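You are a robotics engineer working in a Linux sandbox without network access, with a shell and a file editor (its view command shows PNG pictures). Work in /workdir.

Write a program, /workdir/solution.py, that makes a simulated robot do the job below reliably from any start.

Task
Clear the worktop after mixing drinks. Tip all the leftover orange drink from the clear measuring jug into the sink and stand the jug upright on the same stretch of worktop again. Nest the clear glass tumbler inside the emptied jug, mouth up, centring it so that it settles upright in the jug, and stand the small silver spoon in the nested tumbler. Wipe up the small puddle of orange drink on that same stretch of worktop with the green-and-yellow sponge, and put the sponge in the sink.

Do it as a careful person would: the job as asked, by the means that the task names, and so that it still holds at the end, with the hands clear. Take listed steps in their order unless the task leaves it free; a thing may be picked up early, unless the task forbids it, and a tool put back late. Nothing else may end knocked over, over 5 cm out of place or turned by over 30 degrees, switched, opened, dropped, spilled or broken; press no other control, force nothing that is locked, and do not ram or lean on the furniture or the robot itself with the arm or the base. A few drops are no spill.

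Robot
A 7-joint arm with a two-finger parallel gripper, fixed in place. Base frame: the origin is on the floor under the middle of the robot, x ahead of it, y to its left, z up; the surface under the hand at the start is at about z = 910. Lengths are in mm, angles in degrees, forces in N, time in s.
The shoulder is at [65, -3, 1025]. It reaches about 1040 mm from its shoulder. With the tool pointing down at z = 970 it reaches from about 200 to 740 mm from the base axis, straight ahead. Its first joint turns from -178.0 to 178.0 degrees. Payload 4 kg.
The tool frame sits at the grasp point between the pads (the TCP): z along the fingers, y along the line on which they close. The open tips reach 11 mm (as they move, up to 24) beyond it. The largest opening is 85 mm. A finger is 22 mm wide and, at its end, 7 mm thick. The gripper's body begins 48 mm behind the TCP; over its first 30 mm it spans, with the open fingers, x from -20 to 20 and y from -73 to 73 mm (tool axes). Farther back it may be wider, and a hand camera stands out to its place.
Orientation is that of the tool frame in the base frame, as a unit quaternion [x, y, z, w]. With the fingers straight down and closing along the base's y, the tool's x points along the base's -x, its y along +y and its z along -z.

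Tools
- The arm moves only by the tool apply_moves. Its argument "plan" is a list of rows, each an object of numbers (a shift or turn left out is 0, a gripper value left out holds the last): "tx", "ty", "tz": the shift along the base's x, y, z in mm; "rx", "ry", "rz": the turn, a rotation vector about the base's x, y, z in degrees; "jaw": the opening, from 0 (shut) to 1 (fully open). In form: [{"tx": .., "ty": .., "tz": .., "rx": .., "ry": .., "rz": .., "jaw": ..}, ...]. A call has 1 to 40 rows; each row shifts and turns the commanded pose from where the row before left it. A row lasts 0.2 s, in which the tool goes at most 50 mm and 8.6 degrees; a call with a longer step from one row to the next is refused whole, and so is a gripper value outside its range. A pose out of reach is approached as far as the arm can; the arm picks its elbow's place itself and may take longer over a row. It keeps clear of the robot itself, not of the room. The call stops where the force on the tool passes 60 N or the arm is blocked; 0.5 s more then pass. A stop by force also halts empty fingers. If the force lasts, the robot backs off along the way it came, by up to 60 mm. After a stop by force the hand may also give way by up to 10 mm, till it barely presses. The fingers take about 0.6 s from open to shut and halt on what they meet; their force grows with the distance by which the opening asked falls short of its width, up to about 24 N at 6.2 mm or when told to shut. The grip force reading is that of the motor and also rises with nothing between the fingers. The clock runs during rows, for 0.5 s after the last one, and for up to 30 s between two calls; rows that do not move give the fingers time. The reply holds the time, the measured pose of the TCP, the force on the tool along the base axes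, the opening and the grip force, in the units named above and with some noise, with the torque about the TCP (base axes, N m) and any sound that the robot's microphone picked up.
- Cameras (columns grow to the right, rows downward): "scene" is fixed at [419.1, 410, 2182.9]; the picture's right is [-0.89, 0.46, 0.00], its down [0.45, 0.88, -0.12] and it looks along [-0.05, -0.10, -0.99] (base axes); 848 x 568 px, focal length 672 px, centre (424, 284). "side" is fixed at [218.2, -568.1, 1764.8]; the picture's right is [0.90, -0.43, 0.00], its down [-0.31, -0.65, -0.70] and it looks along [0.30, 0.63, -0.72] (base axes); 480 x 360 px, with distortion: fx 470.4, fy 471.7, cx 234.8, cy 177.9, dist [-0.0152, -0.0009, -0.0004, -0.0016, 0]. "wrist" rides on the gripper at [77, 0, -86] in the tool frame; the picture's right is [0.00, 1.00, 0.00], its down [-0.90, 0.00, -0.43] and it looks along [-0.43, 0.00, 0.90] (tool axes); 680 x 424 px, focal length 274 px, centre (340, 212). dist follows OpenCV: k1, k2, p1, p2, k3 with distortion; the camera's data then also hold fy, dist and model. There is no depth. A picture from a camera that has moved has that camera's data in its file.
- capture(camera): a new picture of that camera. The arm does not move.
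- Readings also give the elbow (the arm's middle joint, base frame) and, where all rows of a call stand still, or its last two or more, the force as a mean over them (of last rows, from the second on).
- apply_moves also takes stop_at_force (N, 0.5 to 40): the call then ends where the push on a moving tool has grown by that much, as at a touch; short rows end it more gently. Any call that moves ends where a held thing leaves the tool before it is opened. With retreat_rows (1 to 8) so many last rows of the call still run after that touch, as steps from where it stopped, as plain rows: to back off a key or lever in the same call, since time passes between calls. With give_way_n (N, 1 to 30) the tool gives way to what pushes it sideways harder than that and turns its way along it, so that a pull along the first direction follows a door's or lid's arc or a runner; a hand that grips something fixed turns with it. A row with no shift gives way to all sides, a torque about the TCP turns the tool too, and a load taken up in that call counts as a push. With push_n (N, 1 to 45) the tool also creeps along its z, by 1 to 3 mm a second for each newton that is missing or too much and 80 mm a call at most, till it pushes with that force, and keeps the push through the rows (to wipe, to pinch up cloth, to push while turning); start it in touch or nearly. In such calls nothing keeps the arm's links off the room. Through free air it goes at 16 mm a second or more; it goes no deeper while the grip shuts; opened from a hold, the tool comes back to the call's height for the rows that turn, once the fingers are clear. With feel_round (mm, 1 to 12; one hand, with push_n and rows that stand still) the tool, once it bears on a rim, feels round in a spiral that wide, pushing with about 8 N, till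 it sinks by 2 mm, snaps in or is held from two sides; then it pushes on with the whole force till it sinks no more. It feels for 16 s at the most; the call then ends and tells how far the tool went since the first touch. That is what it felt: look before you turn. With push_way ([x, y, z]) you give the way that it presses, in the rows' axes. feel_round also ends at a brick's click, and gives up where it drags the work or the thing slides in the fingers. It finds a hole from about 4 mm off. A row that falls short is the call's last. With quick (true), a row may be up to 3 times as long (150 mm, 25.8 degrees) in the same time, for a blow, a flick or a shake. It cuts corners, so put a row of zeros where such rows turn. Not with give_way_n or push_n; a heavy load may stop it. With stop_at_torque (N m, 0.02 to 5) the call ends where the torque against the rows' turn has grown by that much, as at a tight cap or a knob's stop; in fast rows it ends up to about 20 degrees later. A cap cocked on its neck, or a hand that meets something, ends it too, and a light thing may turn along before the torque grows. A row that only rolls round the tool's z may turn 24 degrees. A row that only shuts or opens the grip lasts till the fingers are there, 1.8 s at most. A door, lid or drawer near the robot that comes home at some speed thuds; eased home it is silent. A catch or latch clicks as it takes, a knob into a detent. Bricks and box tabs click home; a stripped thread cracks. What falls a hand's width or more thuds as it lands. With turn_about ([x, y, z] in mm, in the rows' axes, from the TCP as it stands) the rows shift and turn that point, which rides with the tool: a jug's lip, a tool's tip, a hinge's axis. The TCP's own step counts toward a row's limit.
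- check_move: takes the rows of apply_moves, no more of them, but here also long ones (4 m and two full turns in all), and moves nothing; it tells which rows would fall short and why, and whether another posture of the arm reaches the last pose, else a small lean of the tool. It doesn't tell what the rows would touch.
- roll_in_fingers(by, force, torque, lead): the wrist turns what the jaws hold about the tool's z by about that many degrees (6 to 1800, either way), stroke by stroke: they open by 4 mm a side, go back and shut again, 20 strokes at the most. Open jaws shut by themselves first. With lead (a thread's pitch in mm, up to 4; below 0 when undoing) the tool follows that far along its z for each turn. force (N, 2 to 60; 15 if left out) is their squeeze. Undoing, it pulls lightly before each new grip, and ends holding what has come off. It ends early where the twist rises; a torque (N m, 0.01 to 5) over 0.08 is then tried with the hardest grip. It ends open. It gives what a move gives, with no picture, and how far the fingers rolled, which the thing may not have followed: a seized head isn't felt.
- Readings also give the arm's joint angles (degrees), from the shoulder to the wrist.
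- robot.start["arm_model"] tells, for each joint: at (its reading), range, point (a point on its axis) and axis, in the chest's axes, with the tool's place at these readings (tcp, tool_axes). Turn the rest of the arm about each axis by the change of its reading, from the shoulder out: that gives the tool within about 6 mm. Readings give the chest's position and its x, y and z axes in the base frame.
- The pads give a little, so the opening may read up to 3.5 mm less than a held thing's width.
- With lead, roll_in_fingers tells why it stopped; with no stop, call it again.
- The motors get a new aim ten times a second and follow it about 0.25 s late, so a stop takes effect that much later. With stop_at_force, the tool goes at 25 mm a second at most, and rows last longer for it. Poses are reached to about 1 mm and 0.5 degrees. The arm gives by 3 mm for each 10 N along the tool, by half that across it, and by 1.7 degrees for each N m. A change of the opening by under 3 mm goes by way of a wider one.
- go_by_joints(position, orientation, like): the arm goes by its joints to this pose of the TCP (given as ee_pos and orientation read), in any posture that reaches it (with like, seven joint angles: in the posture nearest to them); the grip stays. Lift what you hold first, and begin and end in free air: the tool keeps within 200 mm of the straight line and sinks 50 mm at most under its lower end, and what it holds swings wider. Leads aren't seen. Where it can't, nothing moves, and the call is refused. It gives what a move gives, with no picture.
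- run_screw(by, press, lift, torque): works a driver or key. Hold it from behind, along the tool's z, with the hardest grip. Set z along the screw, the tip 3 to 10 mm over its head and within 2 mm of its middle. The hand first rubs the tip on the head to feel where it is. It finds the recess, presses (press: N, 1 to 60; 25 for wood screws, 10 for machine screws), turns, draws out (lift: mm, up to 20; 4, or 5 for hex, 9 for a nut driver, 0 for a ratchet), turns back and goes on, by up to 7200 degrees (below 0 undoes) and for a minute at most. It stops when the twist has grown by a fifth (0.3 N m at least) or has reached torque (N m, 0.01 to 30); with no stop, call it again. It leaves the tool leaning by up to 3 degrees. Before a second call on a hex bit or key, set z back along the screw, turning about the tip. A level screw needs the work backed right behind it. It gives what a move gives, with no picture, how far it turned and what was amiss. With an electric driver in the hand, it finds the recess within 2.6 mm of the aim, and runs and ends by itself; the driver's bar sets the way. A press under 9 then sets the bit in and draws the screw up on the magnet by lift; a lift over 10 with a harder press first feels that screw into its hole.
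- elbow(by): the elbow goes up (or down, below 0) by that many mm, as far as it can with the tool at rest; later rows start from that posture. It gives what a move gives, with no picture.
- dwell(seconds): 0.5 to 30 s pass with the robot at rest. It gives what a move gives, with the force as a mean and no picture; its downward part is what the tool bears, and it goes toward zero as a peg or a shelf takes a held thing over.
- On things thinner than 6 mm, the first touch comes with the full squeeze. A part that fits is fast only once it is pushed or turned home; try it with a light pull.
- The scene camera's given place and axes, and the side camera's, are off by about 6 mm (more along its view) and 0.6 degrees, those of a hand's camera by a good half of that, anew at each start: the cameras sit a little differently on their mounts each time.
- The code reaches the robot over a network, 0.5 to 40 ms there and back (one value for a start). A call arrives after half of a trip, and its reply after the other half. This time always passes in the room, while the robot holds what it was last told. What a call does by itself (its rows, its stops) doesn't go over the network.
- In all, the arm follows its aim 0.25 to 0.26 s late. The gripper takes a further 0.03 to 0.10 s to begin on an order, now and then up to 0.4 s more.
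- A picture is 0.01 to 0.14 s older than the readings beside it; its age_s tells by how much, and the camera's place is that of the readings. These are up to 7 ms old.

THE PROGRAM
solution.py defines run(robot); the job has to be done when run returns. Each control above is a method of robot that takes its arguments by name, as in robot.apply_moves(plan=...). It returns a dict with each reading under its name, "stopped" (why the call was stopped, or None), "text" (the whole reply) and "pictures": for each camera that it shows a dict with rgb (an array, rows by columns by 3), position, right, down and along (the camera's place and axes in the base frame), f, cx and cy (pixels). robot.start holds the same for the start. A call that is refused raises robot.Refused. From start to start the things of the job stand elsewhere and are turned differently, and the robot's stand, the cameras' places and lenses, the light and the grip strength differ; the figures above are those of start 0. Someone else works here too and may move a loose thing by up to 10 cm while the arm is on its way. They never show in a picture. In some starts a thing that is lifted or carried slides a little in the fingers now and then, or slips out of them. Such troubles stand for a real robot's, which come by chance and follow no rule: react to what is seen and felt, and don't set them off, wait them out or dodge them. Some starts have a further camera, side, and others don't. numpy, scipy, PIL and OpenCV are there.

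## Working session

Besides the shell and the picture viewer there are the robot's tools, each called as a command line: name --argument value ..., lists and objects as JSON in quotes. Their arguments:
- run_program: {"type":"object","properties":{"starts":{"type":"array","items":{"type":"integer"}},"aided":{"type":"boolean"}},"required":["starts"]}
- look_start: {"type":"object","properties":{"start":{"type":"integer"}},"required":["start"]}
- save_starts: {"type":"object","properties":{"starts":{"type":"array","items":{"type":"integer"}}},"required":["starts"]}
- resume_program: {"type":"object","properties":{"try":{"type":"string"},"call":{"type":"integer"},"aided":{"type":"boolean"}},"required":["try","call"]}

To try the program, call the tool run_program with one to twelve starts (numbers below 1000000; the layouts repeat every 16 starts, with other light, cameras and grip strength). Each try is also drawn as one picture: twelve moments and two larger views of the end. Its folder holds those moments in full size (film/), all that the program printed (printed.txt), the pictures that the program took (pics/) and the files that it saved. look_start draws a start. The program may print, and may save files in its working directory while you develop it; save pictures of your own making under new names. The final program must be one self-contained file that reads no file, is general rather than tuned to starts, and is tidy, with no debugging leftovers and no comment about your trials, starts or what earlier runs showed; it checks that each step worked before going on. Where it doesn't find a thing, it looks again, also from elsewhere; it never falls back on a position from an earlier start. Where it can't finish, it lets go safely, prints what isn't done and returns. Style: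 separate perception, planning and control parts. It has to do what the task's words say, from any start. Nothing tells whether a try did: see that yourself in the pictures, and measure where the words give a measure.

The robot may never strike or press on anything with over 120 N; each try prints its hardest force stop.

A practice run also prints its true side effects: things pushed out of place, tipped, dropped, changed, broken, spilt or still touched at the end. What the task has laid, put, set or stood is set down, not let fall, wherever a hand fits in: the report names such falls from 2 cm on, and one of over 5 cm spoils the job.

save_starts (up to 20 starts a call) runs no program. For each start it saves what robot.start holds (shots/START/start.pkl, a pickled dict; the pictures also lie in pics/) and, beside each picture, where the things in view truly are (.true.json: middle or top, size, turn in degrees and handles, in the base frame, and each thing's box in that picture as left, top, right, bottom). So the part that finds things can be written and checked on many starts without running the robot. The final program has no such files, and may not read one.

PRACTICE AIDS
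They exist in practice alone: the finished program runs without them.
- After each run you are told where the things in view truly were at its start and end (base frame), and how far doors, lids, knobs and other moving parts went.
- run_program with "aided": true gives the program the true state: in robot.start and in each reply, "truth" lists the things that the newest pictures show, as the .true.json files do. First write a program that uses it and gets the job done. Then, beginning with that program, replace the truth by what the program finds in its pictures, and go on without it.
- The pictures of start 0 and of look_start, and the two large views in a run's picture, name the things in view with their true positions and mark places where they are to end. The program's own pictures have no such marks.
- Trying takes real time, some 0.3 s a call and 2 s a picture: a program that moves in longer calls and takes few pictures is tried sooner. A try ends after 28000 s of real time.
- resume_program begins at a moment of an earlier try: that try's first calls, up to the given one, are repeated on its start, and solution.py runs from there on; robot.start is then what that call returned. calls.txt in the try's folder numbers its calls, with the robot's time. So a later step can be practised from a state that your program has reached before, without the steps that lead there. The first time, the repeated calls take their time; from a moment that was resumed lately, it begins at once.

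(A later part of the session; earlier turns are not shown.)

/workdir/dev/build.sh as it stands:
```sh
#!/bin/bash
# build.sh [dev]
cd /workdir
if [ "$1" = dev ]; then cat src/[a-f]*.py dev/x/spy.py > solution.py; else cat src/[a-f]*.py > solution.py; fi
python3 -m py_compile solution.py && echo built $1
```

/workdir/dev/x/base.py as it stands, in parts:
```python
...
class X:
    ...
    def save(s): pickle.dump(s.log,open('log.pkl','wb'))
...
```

```bash
cd /workdir && cat src/c3_outlines.py src/c4_checks.py
```

```text
def lines(flat, seen, cell):
    """Thin bright lines: their strength, and its parts along twice their direction."""
    grey = blur_where(log_grey(flat), seen, 1.1 / cell)
    xx, xy, yy = (-cv2.Sobel(grey, cv2.CV_32F, *order, ksize=3) for order in ((2, 0), (1, 1), (0, 2)))
    return levelled(np.dstack([0.5 * (xx + yy), xx - yy, 2 * xy]), seen, cell, 0.02)


def streaks(flat, seen, cell):
    """Fine lines, bright or dark, in the channels of `lines`."""
    x, y = (cv2.Sobel(blur(log_grey(flat), 0.6), cv2.CV_32F, *order, ksize=3) for order in ((1, 0), (0, 1)))
    xx, xy, yy = (blur(product, 0.8 / cell) for product in (x * x, x * y, y * y))
    return np.dstack([0.0 * x, xx - yy, 2 * xy]) * (shrink(seen, 2) / (xx + yy + 0.02))[..., None]


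def glass_rim(flat, seen, cell):
    """Dark lines, with glints on them or not."""
    return 0.75 * streaks(flat, seen, cell) - 0.8 * lines(flat, seen, cell)


def contours(flat, seen, cell):
    """Steps in any colour and either way, in the channels of `lines`."""
    smooth = np.log(blur(flat, 1.1 / cell) + 12.0)
    x, y = (cv2.Sobel(smooth, cv2.CV_32F, *order, ksize=3) for order in ((1, 0), (0, 1)))
    xx, xy, yy = (product.mean(-1) for product in (x * x, x * y, y * y))
    cue = np.dstack([0.0 * xx, xx - yy, 2 * xy]) / np.sqrt(xx + yy + 1e-6)[..., None]
    return levelled(cue, np.ones_like(seen), cell, 0.05) * seen[..., None]


def edges(image, seen, cell):
    """Steps up to something brighter."""
    smooth = blur_where(image, seen, 1.1 / cell)
    return levelled(np.dstack([cv2.Sobel(smooth, cv2.CV_32F, *order, ksize=3) for order in ((1, 0), (0, 1))]),
                    seen, cell, 0.1)


def levelled(cue, seen, cell, floor):
    """Evens a cue out, so that glare counts no more than a faint but clear line."""
    power = (cue ** 2).sum(-1)
    scale = np.sqrt(0.5 * power + 0.5 * blur_where(power, seen, 5.0 / cell) + floor ** 2)
    return cue * (shrink(seen, 2) / scale)[..., None]


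def greenness(flat):
    return np.log(flat[..., 1] + 8.0) - np.log(np.maximum(flat[..., 0], flat[..., 2]) + 8.0)


def silver_edges(flat, seen, cell):
    """Steps up to something bright that is not wood."""
    green = greenness(blur(flat, 1.2 / cell))
    wood = opened(green < np.median(green[seen]) - 0.08, round(3.0 / cell)) if seen.any() else seen
    silver = np.log(flat[..., 1] + 12.0) + 2.0 * greenness(flat)
    return edges(silver, seen, cell) * ~grown(wood, round(5.0 / cell))[..., None]


@dataclass
class Outline:
    """A closed curve on a thing, and the cue by which it shows. It looks the same again after a
    turn by `period`, and is tried in turns of `step`."""
    points: np.ndarray
    cue: callable
    step: float = 1.0
    period: float = 1.0
    weights: np.ndarray = 1.0


def resampled(corners, spacing=2.0):
    corners = np.concatenate([corners, corners[:1]])
    run = np.concatenate([[0.0], np.cumsum(np.linalg.norm(np.diff(corners, axis=0), axis=1))])
    marks = np.linspace(0.0, run[-1], int(run[-1] / spacing), endpoint=False)
    return np.column_stack([np.interp(marks, run, column) for column in corners.T])


def mirrored(half):
    half = np.array(half, float)
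    return resampled(np.concatenate([half, half[::-1][1:-1] * [1, -1, 1]]))


def rim(height, angles, radii):
    around = np.arange(0.0, 181.0, 2.0)
    return mirrored(np.interp(around, angles, radii)[:, None] * heading(around) + height * UP)


OUTLINES = {
    "jug": Outline(rim(JUG_HEIGHT - 0.5, [0, 4, 8, 12, 16, 20, 24, 28, 36, 45],
                       [70.7, 69.4, 66.9, 64.7, 62.9, 61.6, 60.5, 59.7, 59.1, 58.8]),
                   lines, 12.0, 360.0),
    "tumbler": Outline(rim(TUMBLER_HEIGHT - 0.5, [0], [38.4]), glass_rim),
    "spoon": Outline(mirrored([(94.5, 0, 13), (93, 6, 13), (88, 12, 13), (80, 16.5, 13), (71, 19, 13), (62, 19.7, 13),
                               (53, 18.5, 13), (45, 15, 13), (39, 9.5, 13), (35, 4.5, 13), (27, 3.5, 13.5),
                               (0, 3.8, 11.5), (-26, 4.6, 7.5), (-57, 5.6, 4), (-89, 6, 2), (-93, 4, 2),
                               (-94.5, 0, 2)]),
                     silver_edges, 3.0, 360.0),
    "sponge": Outline(mirrored(np.array([(1, 0, 1), (1, 0.85, 1), (0.9, 1, 1), (-0.9, 1, 1), (-1, 0.85, 1), (-1, 0, 1)])
                               * SPONGE_SIZE * [0.5, 0.5, 1.0]),
                      lambda flat, *rest: edges(np.clip(greenness(flat), 0.05, 0.4) * 2.0, *rest), 6.0, 180.0)}

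SPOON_EDGE = OUTLINES["spoon"].points
SPOON_ENDS = (SPOON_EDGE[:, 0] > 33.0) | (SPOON_EDGE[:, 0] < -88.0)

# What shows of a thing in the fingers: outline, mm to a pixel, weight.
IN_HAND = {"jug": [(OUTLINES["jug"], 0.6, 1.0),
                   (Outline(rim(8.0, [0], [48.5]), lambda flat, *rest: -edges(log_grey(flat), *rest)), 0.45, 0.5)],
           "tumbler": [(Outline(rim(TUMBLER_HEIGHT - 0.5, [0], [38.9]), glass_rim), 0.35, 1.0),
                       (Outline(rim(TUMBLER_FLOOR, [0], [32.5]), streaks), 0.6, 1.0)],
           "spoon": [(Outline(SPOON_EDGE, contours, weights=np.where(SPOON_ENDS, 1.0, 0.25)), 0.8, 1.0)]}


@dataclass
class Layer:
    """A cue over a raster, where the raster can be trusted, and how points in the room fall on it."""
    cue: np.ndarray
    seen: np.ndarray
    project: callable


def picture_layer(view, outline, cell):
    """The cue in the picture itself, whose pixels are about `cell` wide on the thing."""
    return Layer(outline.cue(view.rgb, view.clear > 0, cell), shrink(view.clear, 2).astype(np.float32), view.project)


def flat_layer(view, outline, grid, z, kitchen=None):
    """The cue as it would lie on the level z; given the kitchen, only where the stone is behind it."""
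    flat, seen = view.flatten(grid, z)
    if kitchen is not None:
        seen &= on_stone(kitchen, view.lift(view.project(grid.points(z)), kitchen[2, 3]), 4.0)

    def project(points):
        rays = points - view.place
        return grid.index(view.place + rays * (z - view.place[2]) / np.minimum(rays[..., 2:], -1.0))

    return Layer(outline.cue(flat, seen, grid.cell), shrink(seen, 2).astype(np.float32), project)


def wanted(cells, channels):
    """What a cue's channels should be along a closed curve: for edges two, for lines three."""
    along = np.roll(cells, -1, -2) - np.roll(cells, 1, -2)
    clockwise = (cells[..., 0] * along[..., 1]).sum(-1)[..., None] < 0
    y, x = np.moveaxis(along, -1, 0) * np.where(clockwise, -1.0, 1.0) / (np.linalg.norm(along, axis=-1) + 1e-6)
    return np.stack([-x, y] if channels == 2 else [0.9 + 0 * x, 0.9 * (x * x - y * y), -1.8 * x * y], -1)


def likeness(outline, layers, poses):
    """By how many standard deviations the outline matches better than by chance, in each pose."""
    weights = np.broadcast_to(outline.weights, len(outline.points)).astype(np.float32)
    points, match, seen = apply(poses, outline.points), 0.0, 0.3 * weights @ weights
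    for layer in layers:
        cells = layer.project(points).astype(np.float32)
        match = match + (sample(layer.cue, cells, 0.0) * wanted(cells, layer.cue.shape[-1])).sum(-1) @ weights
        seen = seen + sample(layer.seen, cells, 0.0) @ weights ** 2
    return match / np.sqrt(0.5 * seen)


def sweep(outline, layers, grid, level, count):
    """The best few poses on a level, apart from one another, out of all on the raster."""
    side = int(np.abs(outline.points[:, :2]).max() * 1.2 / grid.cell) + 1
    cue = sum(layer.cue for layer in layers) / np.sqrt(sum(layer.seen for layer in layers) + 0.3)[..., None]
    best, yaws = np.full(cue.shape[:2], -np.inf, np.float32), np.zeros(cue.shape[:2])
    cue = np.pad(cue, ((side, side), (side, side), (0, 0)))
    for yaw in np.arange(0.0, outline.period, outline.step):
        cells = apply(spin(z=yaw), outline.points)[:, :2] / grid.cell + side
        kernel = np.zeros((2 * side + 1, 2 * side + 1, cue.shape[-1]), np.float32)
        kernel[tuple(np.rint(cells).astype(int).T[::-1])] = wanted(cells, cue.shape[-1])
        scores = cv2.matchTemplate(cue, kernel, cv2.TM_CCORR)
        yaws[scores > best], best = yaw, np.maximum(scores, best)
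    for _ in range(count):
        row, column = np.unravel_index(np.argmax(best), best.shape)
        yield pose(grid.place(column, row, level)) @ spin(z=yaws[row, column])
        cv2.circle(best, (int(column), int(row)), 10, -1e9, -1)


def find(name, views, kitchen, centre, half, expected=None, raised=0.0):
    """The pose and the score of the best match for an upright thing within about `half` of a point.
    A match at the expected pose, or else turned as expected, is preferred to one that is only a little better."""
    outline, level = OUTLINES[name], kitchen[2, 3] + raised
    grid, z = Grid.around(centre, half + 60.0, 1.2), level + outline.points[:, 2].mean()
    layers = [flat_layer(view, outline, grid, z, kitchen if name == "spoon" else None) for view in views]
    twist = outline.step / 3.0 if outline.period > outline.step else 0.0

    def polish(start):
        return climb(lambda poses: likeness(outline, layers, poses), start, [1.2, 1.2, 0, 0, 0, twist])

    found, score = max(map(polish, sweep(outline, layers, grid, level, 5)), key=lambda result: result[1])
    if expected is None:
        return found, score
    yaw = bearing(expected[:3, 0])
    for start in (expected, found):
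        kept, kept_score = polish(pose(at_height(start[:3, 3], level)) @ spin(z=yaw))
        if kept_score > score - 2.5 and apart(kept, found) > 25.0 or kept_score >= score:
            return kept, kept_score
    return found @ spin(z=outline.period * np.round((yaw - bearing(found[:3, 0])) / outline.period)), score


def hanging(grasp):
    """Moves, in the frame of the pinch `grasp`, of a jug that has slid down till its rim is at the fingertips."""
    down, centre = -grasp[2, :3], inverse(grasp)[:3, 3]
    along_rim = spin(y=np.degrees(np.arctan2(down[0], down[2])))
    x, z, swing, sag = combinations(np.arange(-10.0, 11.0, 2.0), np.arange(-10.0, 7.0, 2.0),
                                    np.arange(-16.0, 17.0, 2.0), np.arange(0.0, 21.0, 3.0))
    return along_rim @ spin(x=sag * np.sign(centre[1]), y=swing) @ shift(x, 0.0, z + JUG_HEIGHT - grasp[2, 3]) \
        @ inverse(along_rim)


def find_in_hand(name, view, tool, grasp):
    """How a thing sits in the fingers now, which it may have slid and turned between; and the score."""
    if name == "spoon":
        view = copy(view)
        view.correct(view.fix, margin=1)
    pinch = shift(z=fingertip(view.opening) - 5.0)
    pads = tool @ pinch
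    parts = [(outline, [picture_layer(view, outline, cell)], weight) for outline, cell, weight in IN_HAND[name]]
    # The spoon's depth shows only in its size, which reflections blur; a change of it takes more proof.
    per_mm, per_degree = ([1, 3, 12], [2, 3, 2]) if name == "spoon" else ([1, 3, 1], [2, 1, 2])

    def score(poses):
        slid = inverse(pads) @ poses @ grasp @ pinch
        doubt = np.linalg.norm(slid[..., :3, 3] * per_mm, axis=-1) \
            + np.linalg.norm(turn_vector(slid[..., :3, :3]) * per_degree, axis=-1)
        return sum(weight * likeness(outline, layers, poses) for outline, layers, weight in parts) - doubt / 25.0

    x, z, angle = combinations(np.arange(-16.0, 17.0, 2.0), np.arange(-6.0, 23.0, 2.0), np.arange(-30.0, 31.0, 2.0))
    families, thing, starts = [shift(x, 0.0, z) @ spin(y=angle)], inverse(grasp @ pinch), [pads]
    if name == "jug" and view.opening < JUG_WALL + 1.5:
        families.append(hanging(grasp @ pinch))
    for slides in families:
        starts += list(pads @ slides[np.argsort(-score(pads @ slides @ thing))[:8]])
    held, best = max((climb(score, start, np.ones(6), thing, reach=1, rounds=6, shrinking=1.25)
                      for start in starts), key=lambda result: result[1])
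    return inverse(held) @ tool, best


# The least score that proves a thing: in the survey's views, and in one view from close by.
SURE_IN_SURVEY = {"jug": 18.0, "tumbler": 14.0, "spoon": 22.0, "sponge": 15.0}
SURE_IN_ONE_VIEW = {"jug": 10.5, "tumbler": 11.0, "spoon": 17.0, "sponge": 10.0}
SURE_WHERE_EXPECTED = 7.0
# For a thing in the fingers: the least score, and the least change of its hold that the camera can tell.
SURE_IN_HAND = {"jug": (7.0, 20.0), "tumbler": (7.0, 12.0), "spoon": (4.8, 20.0)}


def find_things(views, scene, kitchen, known):
    """All that the survey's views show; what they don't show is None. A puddle stays where it is known to be."""
    things = Things(kitchen, puddle=known.puddle, puddle_radius=known.puddle_radius)
    for name, least in SURE_IN_SURVEY.items():
        place, score = find(name, views, kitchen, apply(kitchen, MIDDLE), 380.0)
        if score > least:
            setattr(things, name, place)
    if things.jug is not None and (things.tumbler is None or np.hypot(*(things.tumbler - things.jug)[:2, 3]) < 30.0):
        things.tumbler, things.nested = None, find_nested(views, things)
        things.spoon_stands = things.nested is not None and things.spoon is None and spoon_stands(views, things)
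    if things.puddle is None:
        things.puddle, things.puddle_radius = find_puddle(views, things)
    things.bystanders = find_bystanders([*views, scene], things)
    return things


def find_again(name, view, things):
    """The pose of a thing near where it was, from one view; or None."""
    expected = getattr(things, name)
    place, score = find(name, [view], things.kitchen, expected[:3, 3], 120.0, expected)
    move = inverse(expected) @ place
    unmoved = np.hypot(*move[:2, 3]) < 12.0 and abs(bearing(move[:3, 0])) < 10.0
    if score < (SURE_WHERE_EXPECTED if unmoved else SURE_IN_ONE_VIEW[name]):
        return None
    # One view tells little of how the jug is turned.
    return pose(place[:3, 3], expected[:3, :3]) if unmoved and name == "jug" else place


def changed_hold(name, view, tool, grasp):
    """The new grasp, if the view shows that the thing has slid in the fingers; or None."""
    if name not in SURE_IN_HAND:
        return None
    (found, score), (least_score, least_change) = find_in_hand(name, view, tool, grasp), SURE_IN_HAND[name]
    return found if score > least_score and apart(inverse(found), inverse(grasp)) > least_change else None


def find_nested(views, things):
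    """Where in the jug's frame the tumbler stands upright on the jug's floor, or None."""
    place, score = find("tumbler", views, things.kitchen, things.jug[:3, 3], 20.0, raised=JUG_FLOOR)
    nested = inverse(things.jug) @ place
    return nested if score > SURE_IN_ONE_VIEW["tumbler"] and np.hypot(*nested[:2, 3]) < 20.0 else None


def drink_left(view, jug):
    """How much redder the jug's floor is than its walls."""
    ring = heading(np.arange(0, 360, 6.0))
    redness = np.where(view.clear > 0, -greenness(blur(view.rgb, 1.5)), np.nan)
    floor, walls = (sample(redness, view.project(apply(jug, np.concatenate([r * ring + z * UP for r, z in rings]))))
                    for rings in ([(r, 6.0) for r in (15, 25, 33, 40)], [(53.0, 50.0), (55.0, 80.0)]))
    return np.nanpercentile(floor, 75) - np.nanmedian(walls)


def spoon_scores(views, things):
    """How well a spoon's handle matches: leaning out of the nested tumbler, and lying across the rims."""
    handle = Outline(SPOON_EDGE[SPOON_EDGE[:, 0] < 30.0], streaks)
    layers = [picture_layer(view, handle, 0.8) for view in views]
    around = np.arange(0, 360, 3.0)
    yaw, lean, aside, roll = combinations(around, np.arange(20.0, 36.0, 3.0), [-8.0, 0.0, 8.0], [0.0, 90.0, 180.0])
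    standing = things.jug @ things.nested @ shift(z=TUMBLER_FLOOR) @ spin(z=yaw) @ shift(20.0, aside) \
        @ spin(y=90.0 - lean) @ spin(x=roll)
    yaw, lean, aside, roll = combinations(around, np.arange(54.0, 91.0, 4.0), np.arange(-30, 31, 10.0), [0.0, 180.0])
    lying = things.jug @ spin(z=yaw) @ shift(-JUG_RIM, 0.0, JUG_HEIGHT) @ spin(z=aside) \
        @ spin(y=90.0 - lean) @ spin(x=roll) @ shift(125.0)
    return [likeness(handle, layers, tips @ pose(-SPOON_TIP)).max() for tips in (standing, lying)]


def spoon_stands(views, things):
    standing, lying = spoon_scores(views, things)
    return standing > max(lying, 4.3 * np.sqrt(len(views)))


def sponge_in_sink(view, kitchen):
    return find("sponge", [view], kitchen, kitchen[:3, 3], 200.0, raised=-SINK_DEPTH)[1] > SURE_IN_ONE_VIEW["sponge"]


def puddle_left(views, things):
    """The most that any spot of the puddle's place is more amber than the stone round it, in all views."""
    grid = Grid.around(things.puddle[:3, 3], things.puddle_radius + 35.0, 2.0)
    points = grid.points(things.level)
    out = np.linalg.norm(points - things.puddle[:3, 3], axis=-1) - things.puddle_radius
    free = on_stone(things.kitchen, points, 4.0) & ~footprints(things, grid, 8.0)
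    tinges = []
    for view in views:
        flat, seen = view.flatten(grid, things.level)
        amber, around = tints(flat, stone_colour(view, things.kitchen))[1], seen & free & (out > 3.0)
        tinges.append(np.where(seen, amber - (np.median(amber[around]) if around.any() else 0.0), np.nan))
    tinge = np.nan_to_num(np.fmin.reduce(tinges)) * (free & (out < 10.0))
    return blur(tinge.astype(np.float32), 2.5).max()
```

```bash
cd /workdir && cat src/c1_views.py; sed -n 108,124p runs/034_start246/dev.txt | cut -c1-200
```

```text
# =============================================================================================
# Perception
# =============================================================================================

def blur(image, sigma):
    return cv2.GaussianBlur(image, (0, 0), sigma)


def blur_where(image, where, sigma):
    """A blur that takes in only the pixels `where`."""
    weight = where.astype(np.float32)
    if image.ndim == 3:
        return blur(image * weight[..., None], sigma) / (blur(weight, sigma)[..., None] + 1e-4)
    return blur(image * weight, sigma) / (blur(weight, sigma) + 1e-4)


def shrink(mask, pixels):
    disc = cv2.getStructuringElement(cv2.MORPH_ELLIPSE, (2 * pixels + 1,) * 2)
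    return cv2.erode(mask.astype(np.uint8), disc, borderValue=0) > 0


def sample(image, pixels, outside=np.nan):
    """The image at pixels of any leading shape."""
    flat = np.asarray(pixels, np.float32).reshape(-1, pixels.shape[-2], 2)
    parts = [cv2.remap(image, flat[first:first + 30000], None, cv2.INTER_LINEAR, borderValue=(outside,) * 4)
             for first in range(0, len(flat), 30000)]
    return np.concatenate(parts).reshape(pixels.shape[:-1] + image.shape[2:])


def climb(score, start, steps, about=np.eye(4), reach=2, rounds=3, shrinking=2.5):
    """The pose near `start` that scores best, and its score. `steps` are the first strides along
    and about the pose's own axes; those that are 0 stay as they are."""
    options = [np.arange(-reach, reach + 1) * step if step else [0.0] for step in steps]
    strides = np.array(list(itertools.product(*options)))
    for _ in range(rounds):
        poses = start @ pose(strides[:, :3], turn(strides[:, 3:]))
        scores = score(poses @ about)
        start, strides = poses[np.argmax(scores)], strides / shrinking
    return start @ about, float(scores.max())


@dataclass
class Grid:
    """A level raster: columns run along a frame's x, rows along its y."""
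    frame: np.ndarray
    xs: np.ndarray
    ys: np.ndarray

    @classmethod
    def over(cls, frame, x_range, y_range, cell):
        return cls(frame, np.arange(*x_range, cell), np.arange(*y_range, cell))

    @classmethod
    def around(cls, centre, half, cell):
        return cls.over(pose(at_height(centre, 0)), (-half, half + cell / 2), (-half, half + cell / 2), cell)

    @property
    def cell(self):
        return self.xs[1] - self.xs[0]

    def place(self, column, row, z):
        column, row = np.broadcast_arrays(column, row)
        points = apply(self.frame, np.stack([self.xs[0] + column * self.cell, self.ys[0] + row * self.cell,
                                             0.0 * row], -1))
        points[..., 2] = z
        return points

    def index(self, points):
        """Column and row, not rounded."""
        return (apply(inverse(self.frame), points)[..., :2] - [self.xs[0], self.ys[0]]) / self.cell

    def points(self, z):
        return self.place(np.arange(len(self.xs)), np.arange(len(self.ys))[:, None], z)


class View:
    """One picture and its camera. `fix` corrects the camera's given place, in its own frame.
    The hand camera's views are told the gripper's opening, and leave the fingers out."""

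    def __init__(self, picture, opening=None, fix=np.eye(4)):
        self.rgb = np.asarray(picture["rgb"], np.float32)
        self.given = pose(picture["position"], np.stack([picture[k] for k in ("right", "down", "along")], 1))
        self.focal, self.centre = picture["f"], np.array([picture["cx"], picture["cy"]]) - 0.5
        self.opening = opening
        self.correct(fix)

    def correct(self, fix, margin=9):
        self.fix, self.camera = fix, self.given @ fix
        self.clear = np.ones(self.rgb.shape[:2], np.uint8)
        if self.opening is not None:
            tip, half = fingertip(min(self.opening, FULLY_OPEN)), self.opening / 2
            parts = [(11, [(half, tip), (half + 8, tip), (half, tip - 40), (half + 9, tip - 40)]),
                     (19, [(half, tip - 42), (half + 10, tip - 42), (half - 4, tip - 55), (8, -72), (40, -72)]),
                     (12, [(half, tip - 40), (half + 31, tip - 45), (70, -72), (30, -72)]),
                     (21, [(0, -50), (20, -50), (0, -72), (20, -72)])]
            for (width, outline), side in itertools.product(parts, (-1, 1)):
                self.hide(apply(self.tool, [(x, side * y, z) for y, z in outline for x in (-width, width)]), margin)

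    def hide(self, corners, margin):
        """Leaves out the part of the picture that a convex body covers."""
        hull = cv2.convexHull(self.project(corners).astype(np.int32))
        cv2.fillConvexPoly(self.clear, hull, 0)
        cv2.polylines(self.clear, [hull], True, 0, 2 * margin)

    def without(self, corners, margin=2):
        view = copy(self)
        view.clear = self.clear.copy()
        if (apply(inverse(self.camera), corners)[:, 2] > 5.0).all():
            view.hide(corners, margin)
        return view

    @property
    def place(self):
        return self.camera[:3, 3]

    @property
    def tool(self):
        """The tool's pose, in a view of the hand camera."""
        return self.given @ inverse(pose(CAMERA_ON_TOOL) @ spin(y=-CAMERA_PITCH) @ spin(z=90.0))

    def project(self, points):
        local = apply(inverse(self.camera), points)
        depth = local[..., 2:]
        return np.where(depth > 5.0, self.centre + self.focal * local[..., :2] / np.maximum(depth, 5.0), -1e3)

    def lift(self, pixels, z, fix=None):
        """Where the rays through these pixels meet the level z."""
        camera = self.camera if fix is None else self.given @ fix
        flat = (np.asarray(pixels, float) - self.centre) / self.focal
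        rays = flat @ camera[:3, :2].T + camera[:3, 2]
        return camera[:3, 3] + rays * (z - camera[2, 3]) / rays[..., 2:]

    def flatten(self, grid, z, steepest=62.0):
        """The picture as it would lie on the level z, and where it can be trusted."""
        points = grid.points(z)
        pixels = self.project(points).astype(np.float32)
        pixels_per_cell = grid.cell * self.focal / max(self.place[2] - z, 80.0)
        image = blur(self.rgb, 0.35 * pixels_per_cell) if pixels_per_cell > 1.5 else self.rgb
        flat = cv2.remap(image, pixels, None, cv2.INTER_LINEAR, borderMode=cv2.BORDER_REPLICATE)
        seen = cv2.remap(self.clear, pixels, None, cv2.INTER_NEAREST) > 0
        return flat, seen & (unit(self.place - points)[..., 2] > np.cos(np.radians(steepest)))


def log_grey(rgb):
    return np.log(rgb.mean(-1) + 12.0)


def grain(flat, seen, fine=0.7, coarse=6.0):
    """The stone's speckle, free of shading and exposure."""
    grey = log_grey(flat)
    return np.where(seen, blur_where(grey, seen, fine) - blur_where(grey, seen, coarse), 0).astype(np.float32)


def summit(scores):
    """Column, row and value of the highest score, to a fraction of a cell."""
    row, column = np.unravel_index(np.argmax(scores), scores.shape)

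    def refine(line, k):
        if not 0 < k < len(line) - 1:
            return float(k)
        return k + 0.5 * (line[k - 1] - line[k + 1]) / min(line[k - 1] - 2 * line[k] + line[k + 1], -1e-9)

    return refine(scores[row], column), refine(scores[:, column], row), float(scores[row, column])


def match_speckle(a, b, grid, z, reach, size=18):
    """Pixels of two views that show the same patches of the worktop, at most `reach` mm apart."""
    layers = []
    for view in (a, b):
        flat, seen = view.flatten(grid, z, steepest=55.0)
        layers += [grain(flat, seen), seen]
    grain_a, seen_a, grain_b, seen_b = layers
    slack = int(np.ceil(reach / grid.cell))
    edge, pairs = size + slack, []
    for row in range(edge, len(grid.ys) - edge, 2 * size):
        for column in range(edge, len(grid.xs) - edge, 2 * size):
            inner = np.s_[row - size:row + size + 1, column - size:column + size + 1]
            outer = np.s_[row - edge:row + edge + 1, column - edge:column + edge + 1]
            if seen_a[inner].all() and seen_b[outer].mean() > 0.9 and grain_a[inner].std() > 0.07:
                x, y, likeness = summit(cv2.matchTemplate(grain_b[outer], grain_a[inner], cv2.TM_CCOEFF_NORMED))
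                if likeness > 0.55 and max(abs(x - slack), abs(y - slack)) < slack - 0.5:
                    pairs.append((column, row, column + x - slack, row + y - slack))
    pairs = np.reshape(pairs, (-1, 4))
    return a.project(grid.place(*pairs.T[:2], z)), b.project(grid.place(*pairs.T[2:], z))


def small_move(x):
    return pose(x[:3], turn(x[3:6]))


def calibrate_wrist(views, kitchen):
    """The error of the hand camera's mount: that which makes the stone's speckle lie in the same
    place in all the views. The views are put right by it."""
    grid, z = Grid.over(kitchen, (SINK_PLATE[1], FAR_END), (FRONT_EDGE, BACK_WALL), 1.4), kitchen[2, 3]
    x = np.zeros(6)
    for reach in (26.0, 4.0):
        matches = [(a, b, *match_speckle(a, b, grid, z, reach)) for a, b in itertools.combinations(views, 2)]

        def misfit(x):
            fix = small_move(x)
            gaps = [(a.lift(pa, z, fix) - b.lift(pb, z, fix))[:, :2].ravel() for a, b, pa, pb in matches]
            return np.concatenate(gaps + [0.3 * x / [4, 4, 4, 0.5, 0.5, 0.5]])

        for scale in (3.0, 0.4):
            x = optimize.least_squares(misfit, x, loss="cauchy", f_scale=scale).x
        for view in views:
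            view.correct(small_move(x))
    return small_move(x)


def calibrate_scene(scene, views, kitchen):
    """The error of the fixed camera's place, from the calibrated hand camera's views."""
    grid, z = Grid.over(kitchen, (SINK_PLATE[1], FAR_END), (FRONT_EDGE, BACK_WALL), 2.2), kitchen[2, 3]
    x = np.zeros(6)
    for reach in (45.0, 7.0):
        matches = [(view, *match_speckle(view, scene, grid, z, reach, size=14)) for view in views]
        places = np.concatenate([view.lift(pixels, z) for view, pixels, _ in matches])
        pixels = np.concatenate([pixels for _, _, pixels in matches])

        def misfit(x):
            gaps = (scene.lift(pixels, z, small_move(x)) - places)[:, :2].ravel()
            return np.concatenate([gaps, 0.5 * x / [6, 6, 12, 0.6, 0.6, 0.6]])

        for scale in (10.0, 0.8):
            x = optimize.least_squares(misfit, x, loss="cauchy", f_scale=scale).x
        scene.correct(small_move(x))
    return scene.fix
76 nest_tumbler/nest_tumbler/take_for_jug/take/pick_up/feel 201.8 [449.1, 337.8, 1001.5] F [0.0, 0.0, -0.6] w 85.2 0.1 q [40, 30, -1, 74, 0, 76, -30] 
77 nest_tumbler/nest_tumbler/take_for_jug/take/pick_up/close_on/set_fingers 203.3 [449.2, 337.9, 1001.6] F [-0.6, -0.5, -0.6] w 77.9 21.8 q [40, 30, -1, 74, 0, 76, -30] 
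78 nest_tumbler/nest_tumbler/take_for_jug/take/pick_up/close_on/set_fingers/rest 204.3 [449.2, 337.9, 1001.6] F [-0.3, 0.3, -0.2] w 77.9 21.6 q [40, 30, -1, 74, 0, 76, -30] 
79 nest_tumbler/nest_tumbler/take_for_jug/take/pick_up/go 205.2 [448.6, 337.7, 1016.5] F [-0.1, 0.5, -2.8] w 77.9 21.9 q [40, 30, -1, 72, 0, 78, -30] 
80 nest_tumbler/nest_tumbler/take_for_jug/take/pick_up/go 206.3 [442.8, 333.0, 1026.3] F [-0.3, 0.8, -2.7] w 77.9 21.8 q [40, 28, -1, 73, 0, 79, -30] 
81 nest_tumbler/nest_tumbler/take_for_jug/take/pick_up/snap wrist
   HELD tumbler true centre in tool [-1.8 -0.3 45.3] thought [ 0.  -0.  45.4] tilt 0 w 77.9
   # find_in_hand tumbler score 18.5 apart 4.4 centre [ 0.3 -0.3 45.4] turn [ 0.4  0.4 -1. ] t2.5
82 nest_tumbler/nest_tumbler/go 216.4 [641.6, -16.9, 1169.4] F [0.6, 0.0, -3.3] w 77.9 21.5 q [1, 33, 8, 39, -5, 98, 3] 
83 nest_tumbler/nest_tumbler/snap wrist
   HELD tumbler true centre in tool [-2.5 -0.  45.7] thought [ 0.  -0.  45.4] tilt 10 w 77.9
   # find_in_hand tumbler score 19.9 apart 9.3 centre [ 0.7 -2.2 42.8] turn [ 1.6 -0.1  0.2] t2.5
   # find jug n1 score 16.0 at [722.3 -74.3] err [ 0.8 -0.   0.5] yaw -0 t1.0
!!! Trouble: nothing within reach
84 clear_hand/put/go 226.8 [450.2, 340.8, 1176.7] F [0.3, 0.4, -3.4] w 77.9 21.3 q [41, 32, 1, 39, 0, 109, -30] 
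85 clear_hand/put/snap wrist
   HELD tumbler true centre in tool [-2.5  0.3 45.7] thought [ 0.  -0.  45.4] tilt 0 w 77.9
```

```bash
cd /workdir && ls runs/034_start244/pics | head -30; grep -E "!!!|# find|# calib" runs/034_start244/dev.txt | head -30 | cut -c1-160; python3 - <<'E'
from PIL import Image
import glob
fs=sorted(glob.glob('runs/034_start244/pics/*wrist.png'))[:5]+sorted(glob.glob('runs/034_start244/pics/*scene.png'))[:1]
W=Image.new('RGB',(680*2,424*3))
for i,f in enumerate(fs): W.paste(Image.open(f).resize((680,424)),((i%2)*680,(i//2)*424))
W.save('view/o244.png'); print(fs)
E
```

```text
000_scene.json
000_scene.png
000_side.json
000_side.png
000_wrist.json
000_wrist.png
001_scene.json
001_scene.png
004_wrist.json
004_wrist.png
006_wrist.json
006_wrist.png
010_wrist.json
010_wrist.png
013_wrist.json
013_wrist.png
015_wrist.json
015_wrist.png
019_wrist.json
019_wrist.png
021_wrist.json
021_wrist.png
022_scene.json
022_scene.png
032_wrist.json
032_wrist.png
034_wrist.json
034_wrist.png
039_wrist.json
039_wrist.png
   # calibrate_wrist (array([-1.1, -1.6, -6.8]), array([-0.2, -0.1,  0.2])) t5.7
   # find jug n7 score 12.9 at [ 591.8 -544.3] err [-2.7  6.1  0.5] yaw 27 t7.9
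   # find tumbler n7 score 32.4 at [ 618.8 -344.4] err [-1.2 -0.4  0. ] yaw 51 t1.8
   # find spoon n7 score 28.4 at [ 390.1 -611.8] err [-0.9 -0.8  0. ] yaw 0 t11.7
   # find sponge n7 score 16.7 at [ 401.8 -344.5] err [ 2.8  2.5 -0.5] yaw 72 t3.9
   # find_puddle (array([983., 130.,   0.]), 24) t0.4
   # find_bystanders ? ValueError('max() iterable argument is empty')
!!! Trouble: the jug is not to be seen
   # calibrate_wrist (array([-1.4, -1.2, -6.4]), array([-0.1, -0.1,  0.2])) t5.7
   # find jug n7 score 8.2 at [ 591.7 -544.4] err [ -6.7 -14.5   0.5] yaw -67 t8.4
   # find tumbler n7 score 35.3 at [ 618.6 -344.3] err [-1.4 -0.3  0. ] yaw 51 t2.3
   # find spoon n7 score 22.6 at [ 390.4 -611.1] err [-0.6 -0.1  0. ] yaw 0 t11.1
   # find sponge n7 score 17.6 at [ 401.8 -344.3] err [ 2.8  2.7 -0.5] yaw 71 t3.4
   # find_bystanders ? ValueError('max() iterable argument is empty')
!!! Trouble: the jug is not to be seen
   # calibrate_wrist (array([-1.1, -1.9, -6.6]), array([-0.2, -0.1,  0.2])) t5.1
   # find jug n7 score 16.8 at [ 591.4 -544.3] err [-0.5 -0.3  0.5] yaw -1 t7.4
   # find tumbler n7 score 24.2 at [ 618.7 -344.4] err [-1.3 -0.4  0. ] yaw 51 t1.8
   # find spoon n7 score 28.8 at [ 390. -612.] err [-1. -1.  0.] yaw 0 t11.5
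   # find sponge n7 score 20.6 at [ 402.  -344.7] err [ 3.   2.3 -0.5] yaw 71 t3.4
   # find_bystanders ? ValueError('max() iterable argument is empty')
!!! Trouble: the jug is not to be seen
   # calibrate_wrist (array([-1.2, -1.7, -6.8]), array([-0.2, -0.1,  0.3])) t4.9
   # find jug n7 score 14.1 at [ 591.7 -544.3] err [-2.5  5.9  0.5] yaw 26 t4.9
   # find tumbler n7 score 33.6 at [ 619.1 -344.5] err [-0.9 -0.5  0. ] yaw 51 t1.0
   # find spoon n7 score 29.4 at [ 390.  -611.8] err [-1.  -0.8  0. ] yaw -0 t10.1
   # find sponge n7 score 17.9 at [ 402.  -344.4] err [ 3.   2.6 -0.5] yaw 71 t2.4
   # find_bystanders ? ValueError('max() iterable argument is empty')
!!! Trouble: the jug is not to be seen
   # calibrate_wrist (array([-1.3, -1.6, -6.8]), array([-0.2, -0.1,  0.2])) t6.1
['runs/034_start244/pics/000_wrist.png', 'runs/034_start244/pics/004_wrist.png', 'runs/034_start244/pics/006_wrist.png', 'runs/034_start244/pics/010_wrist.png', 'runs/034_start244/pics/013_wrist.png', 'runs/034_start244/pics/000_scene.png']
```

View /workdir/view/o244.png

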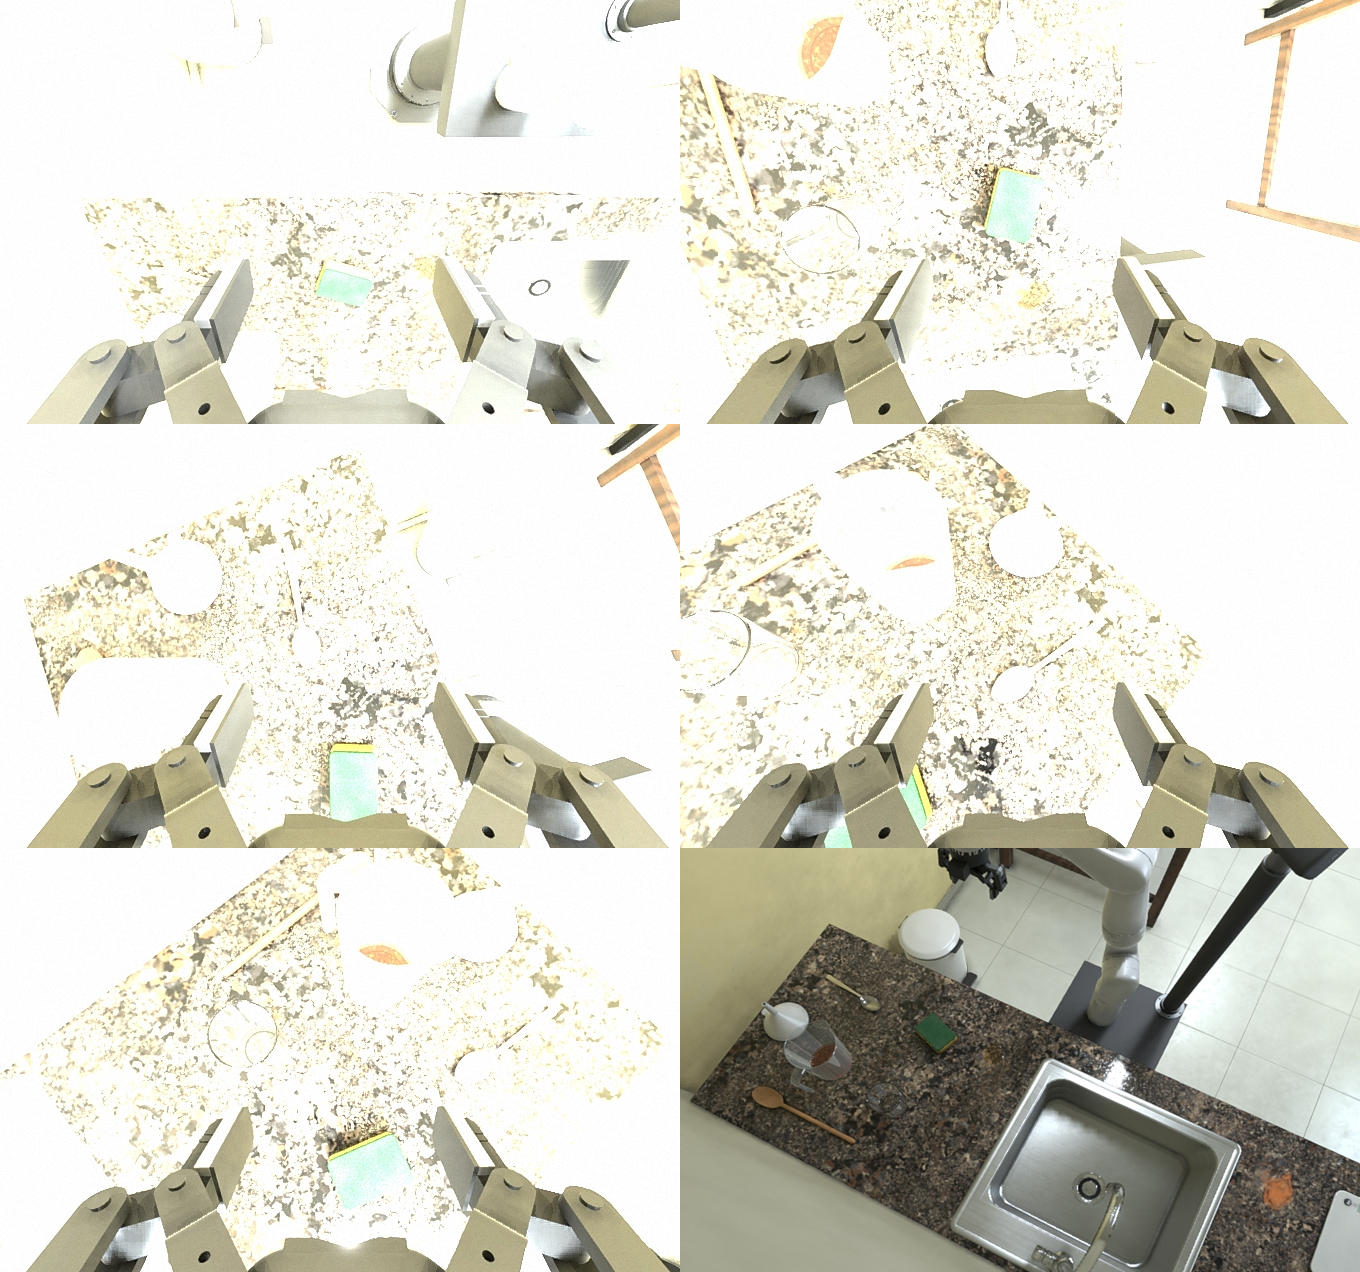

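```bash
cd /workdir && dev/build.sh && awk 'length>120' solution.py | wc -l && grep -cE "spy|EXTRA|pickle|open\(" solution.py; python3 -m pyflakes solution.py 2>&1 | head; cp solution.py dev/solution_038.py && rm -rf dev/src_038 && cp -r src dev/src_038
```

```text
built
0
0
python3.13: No module named pyflakes
```

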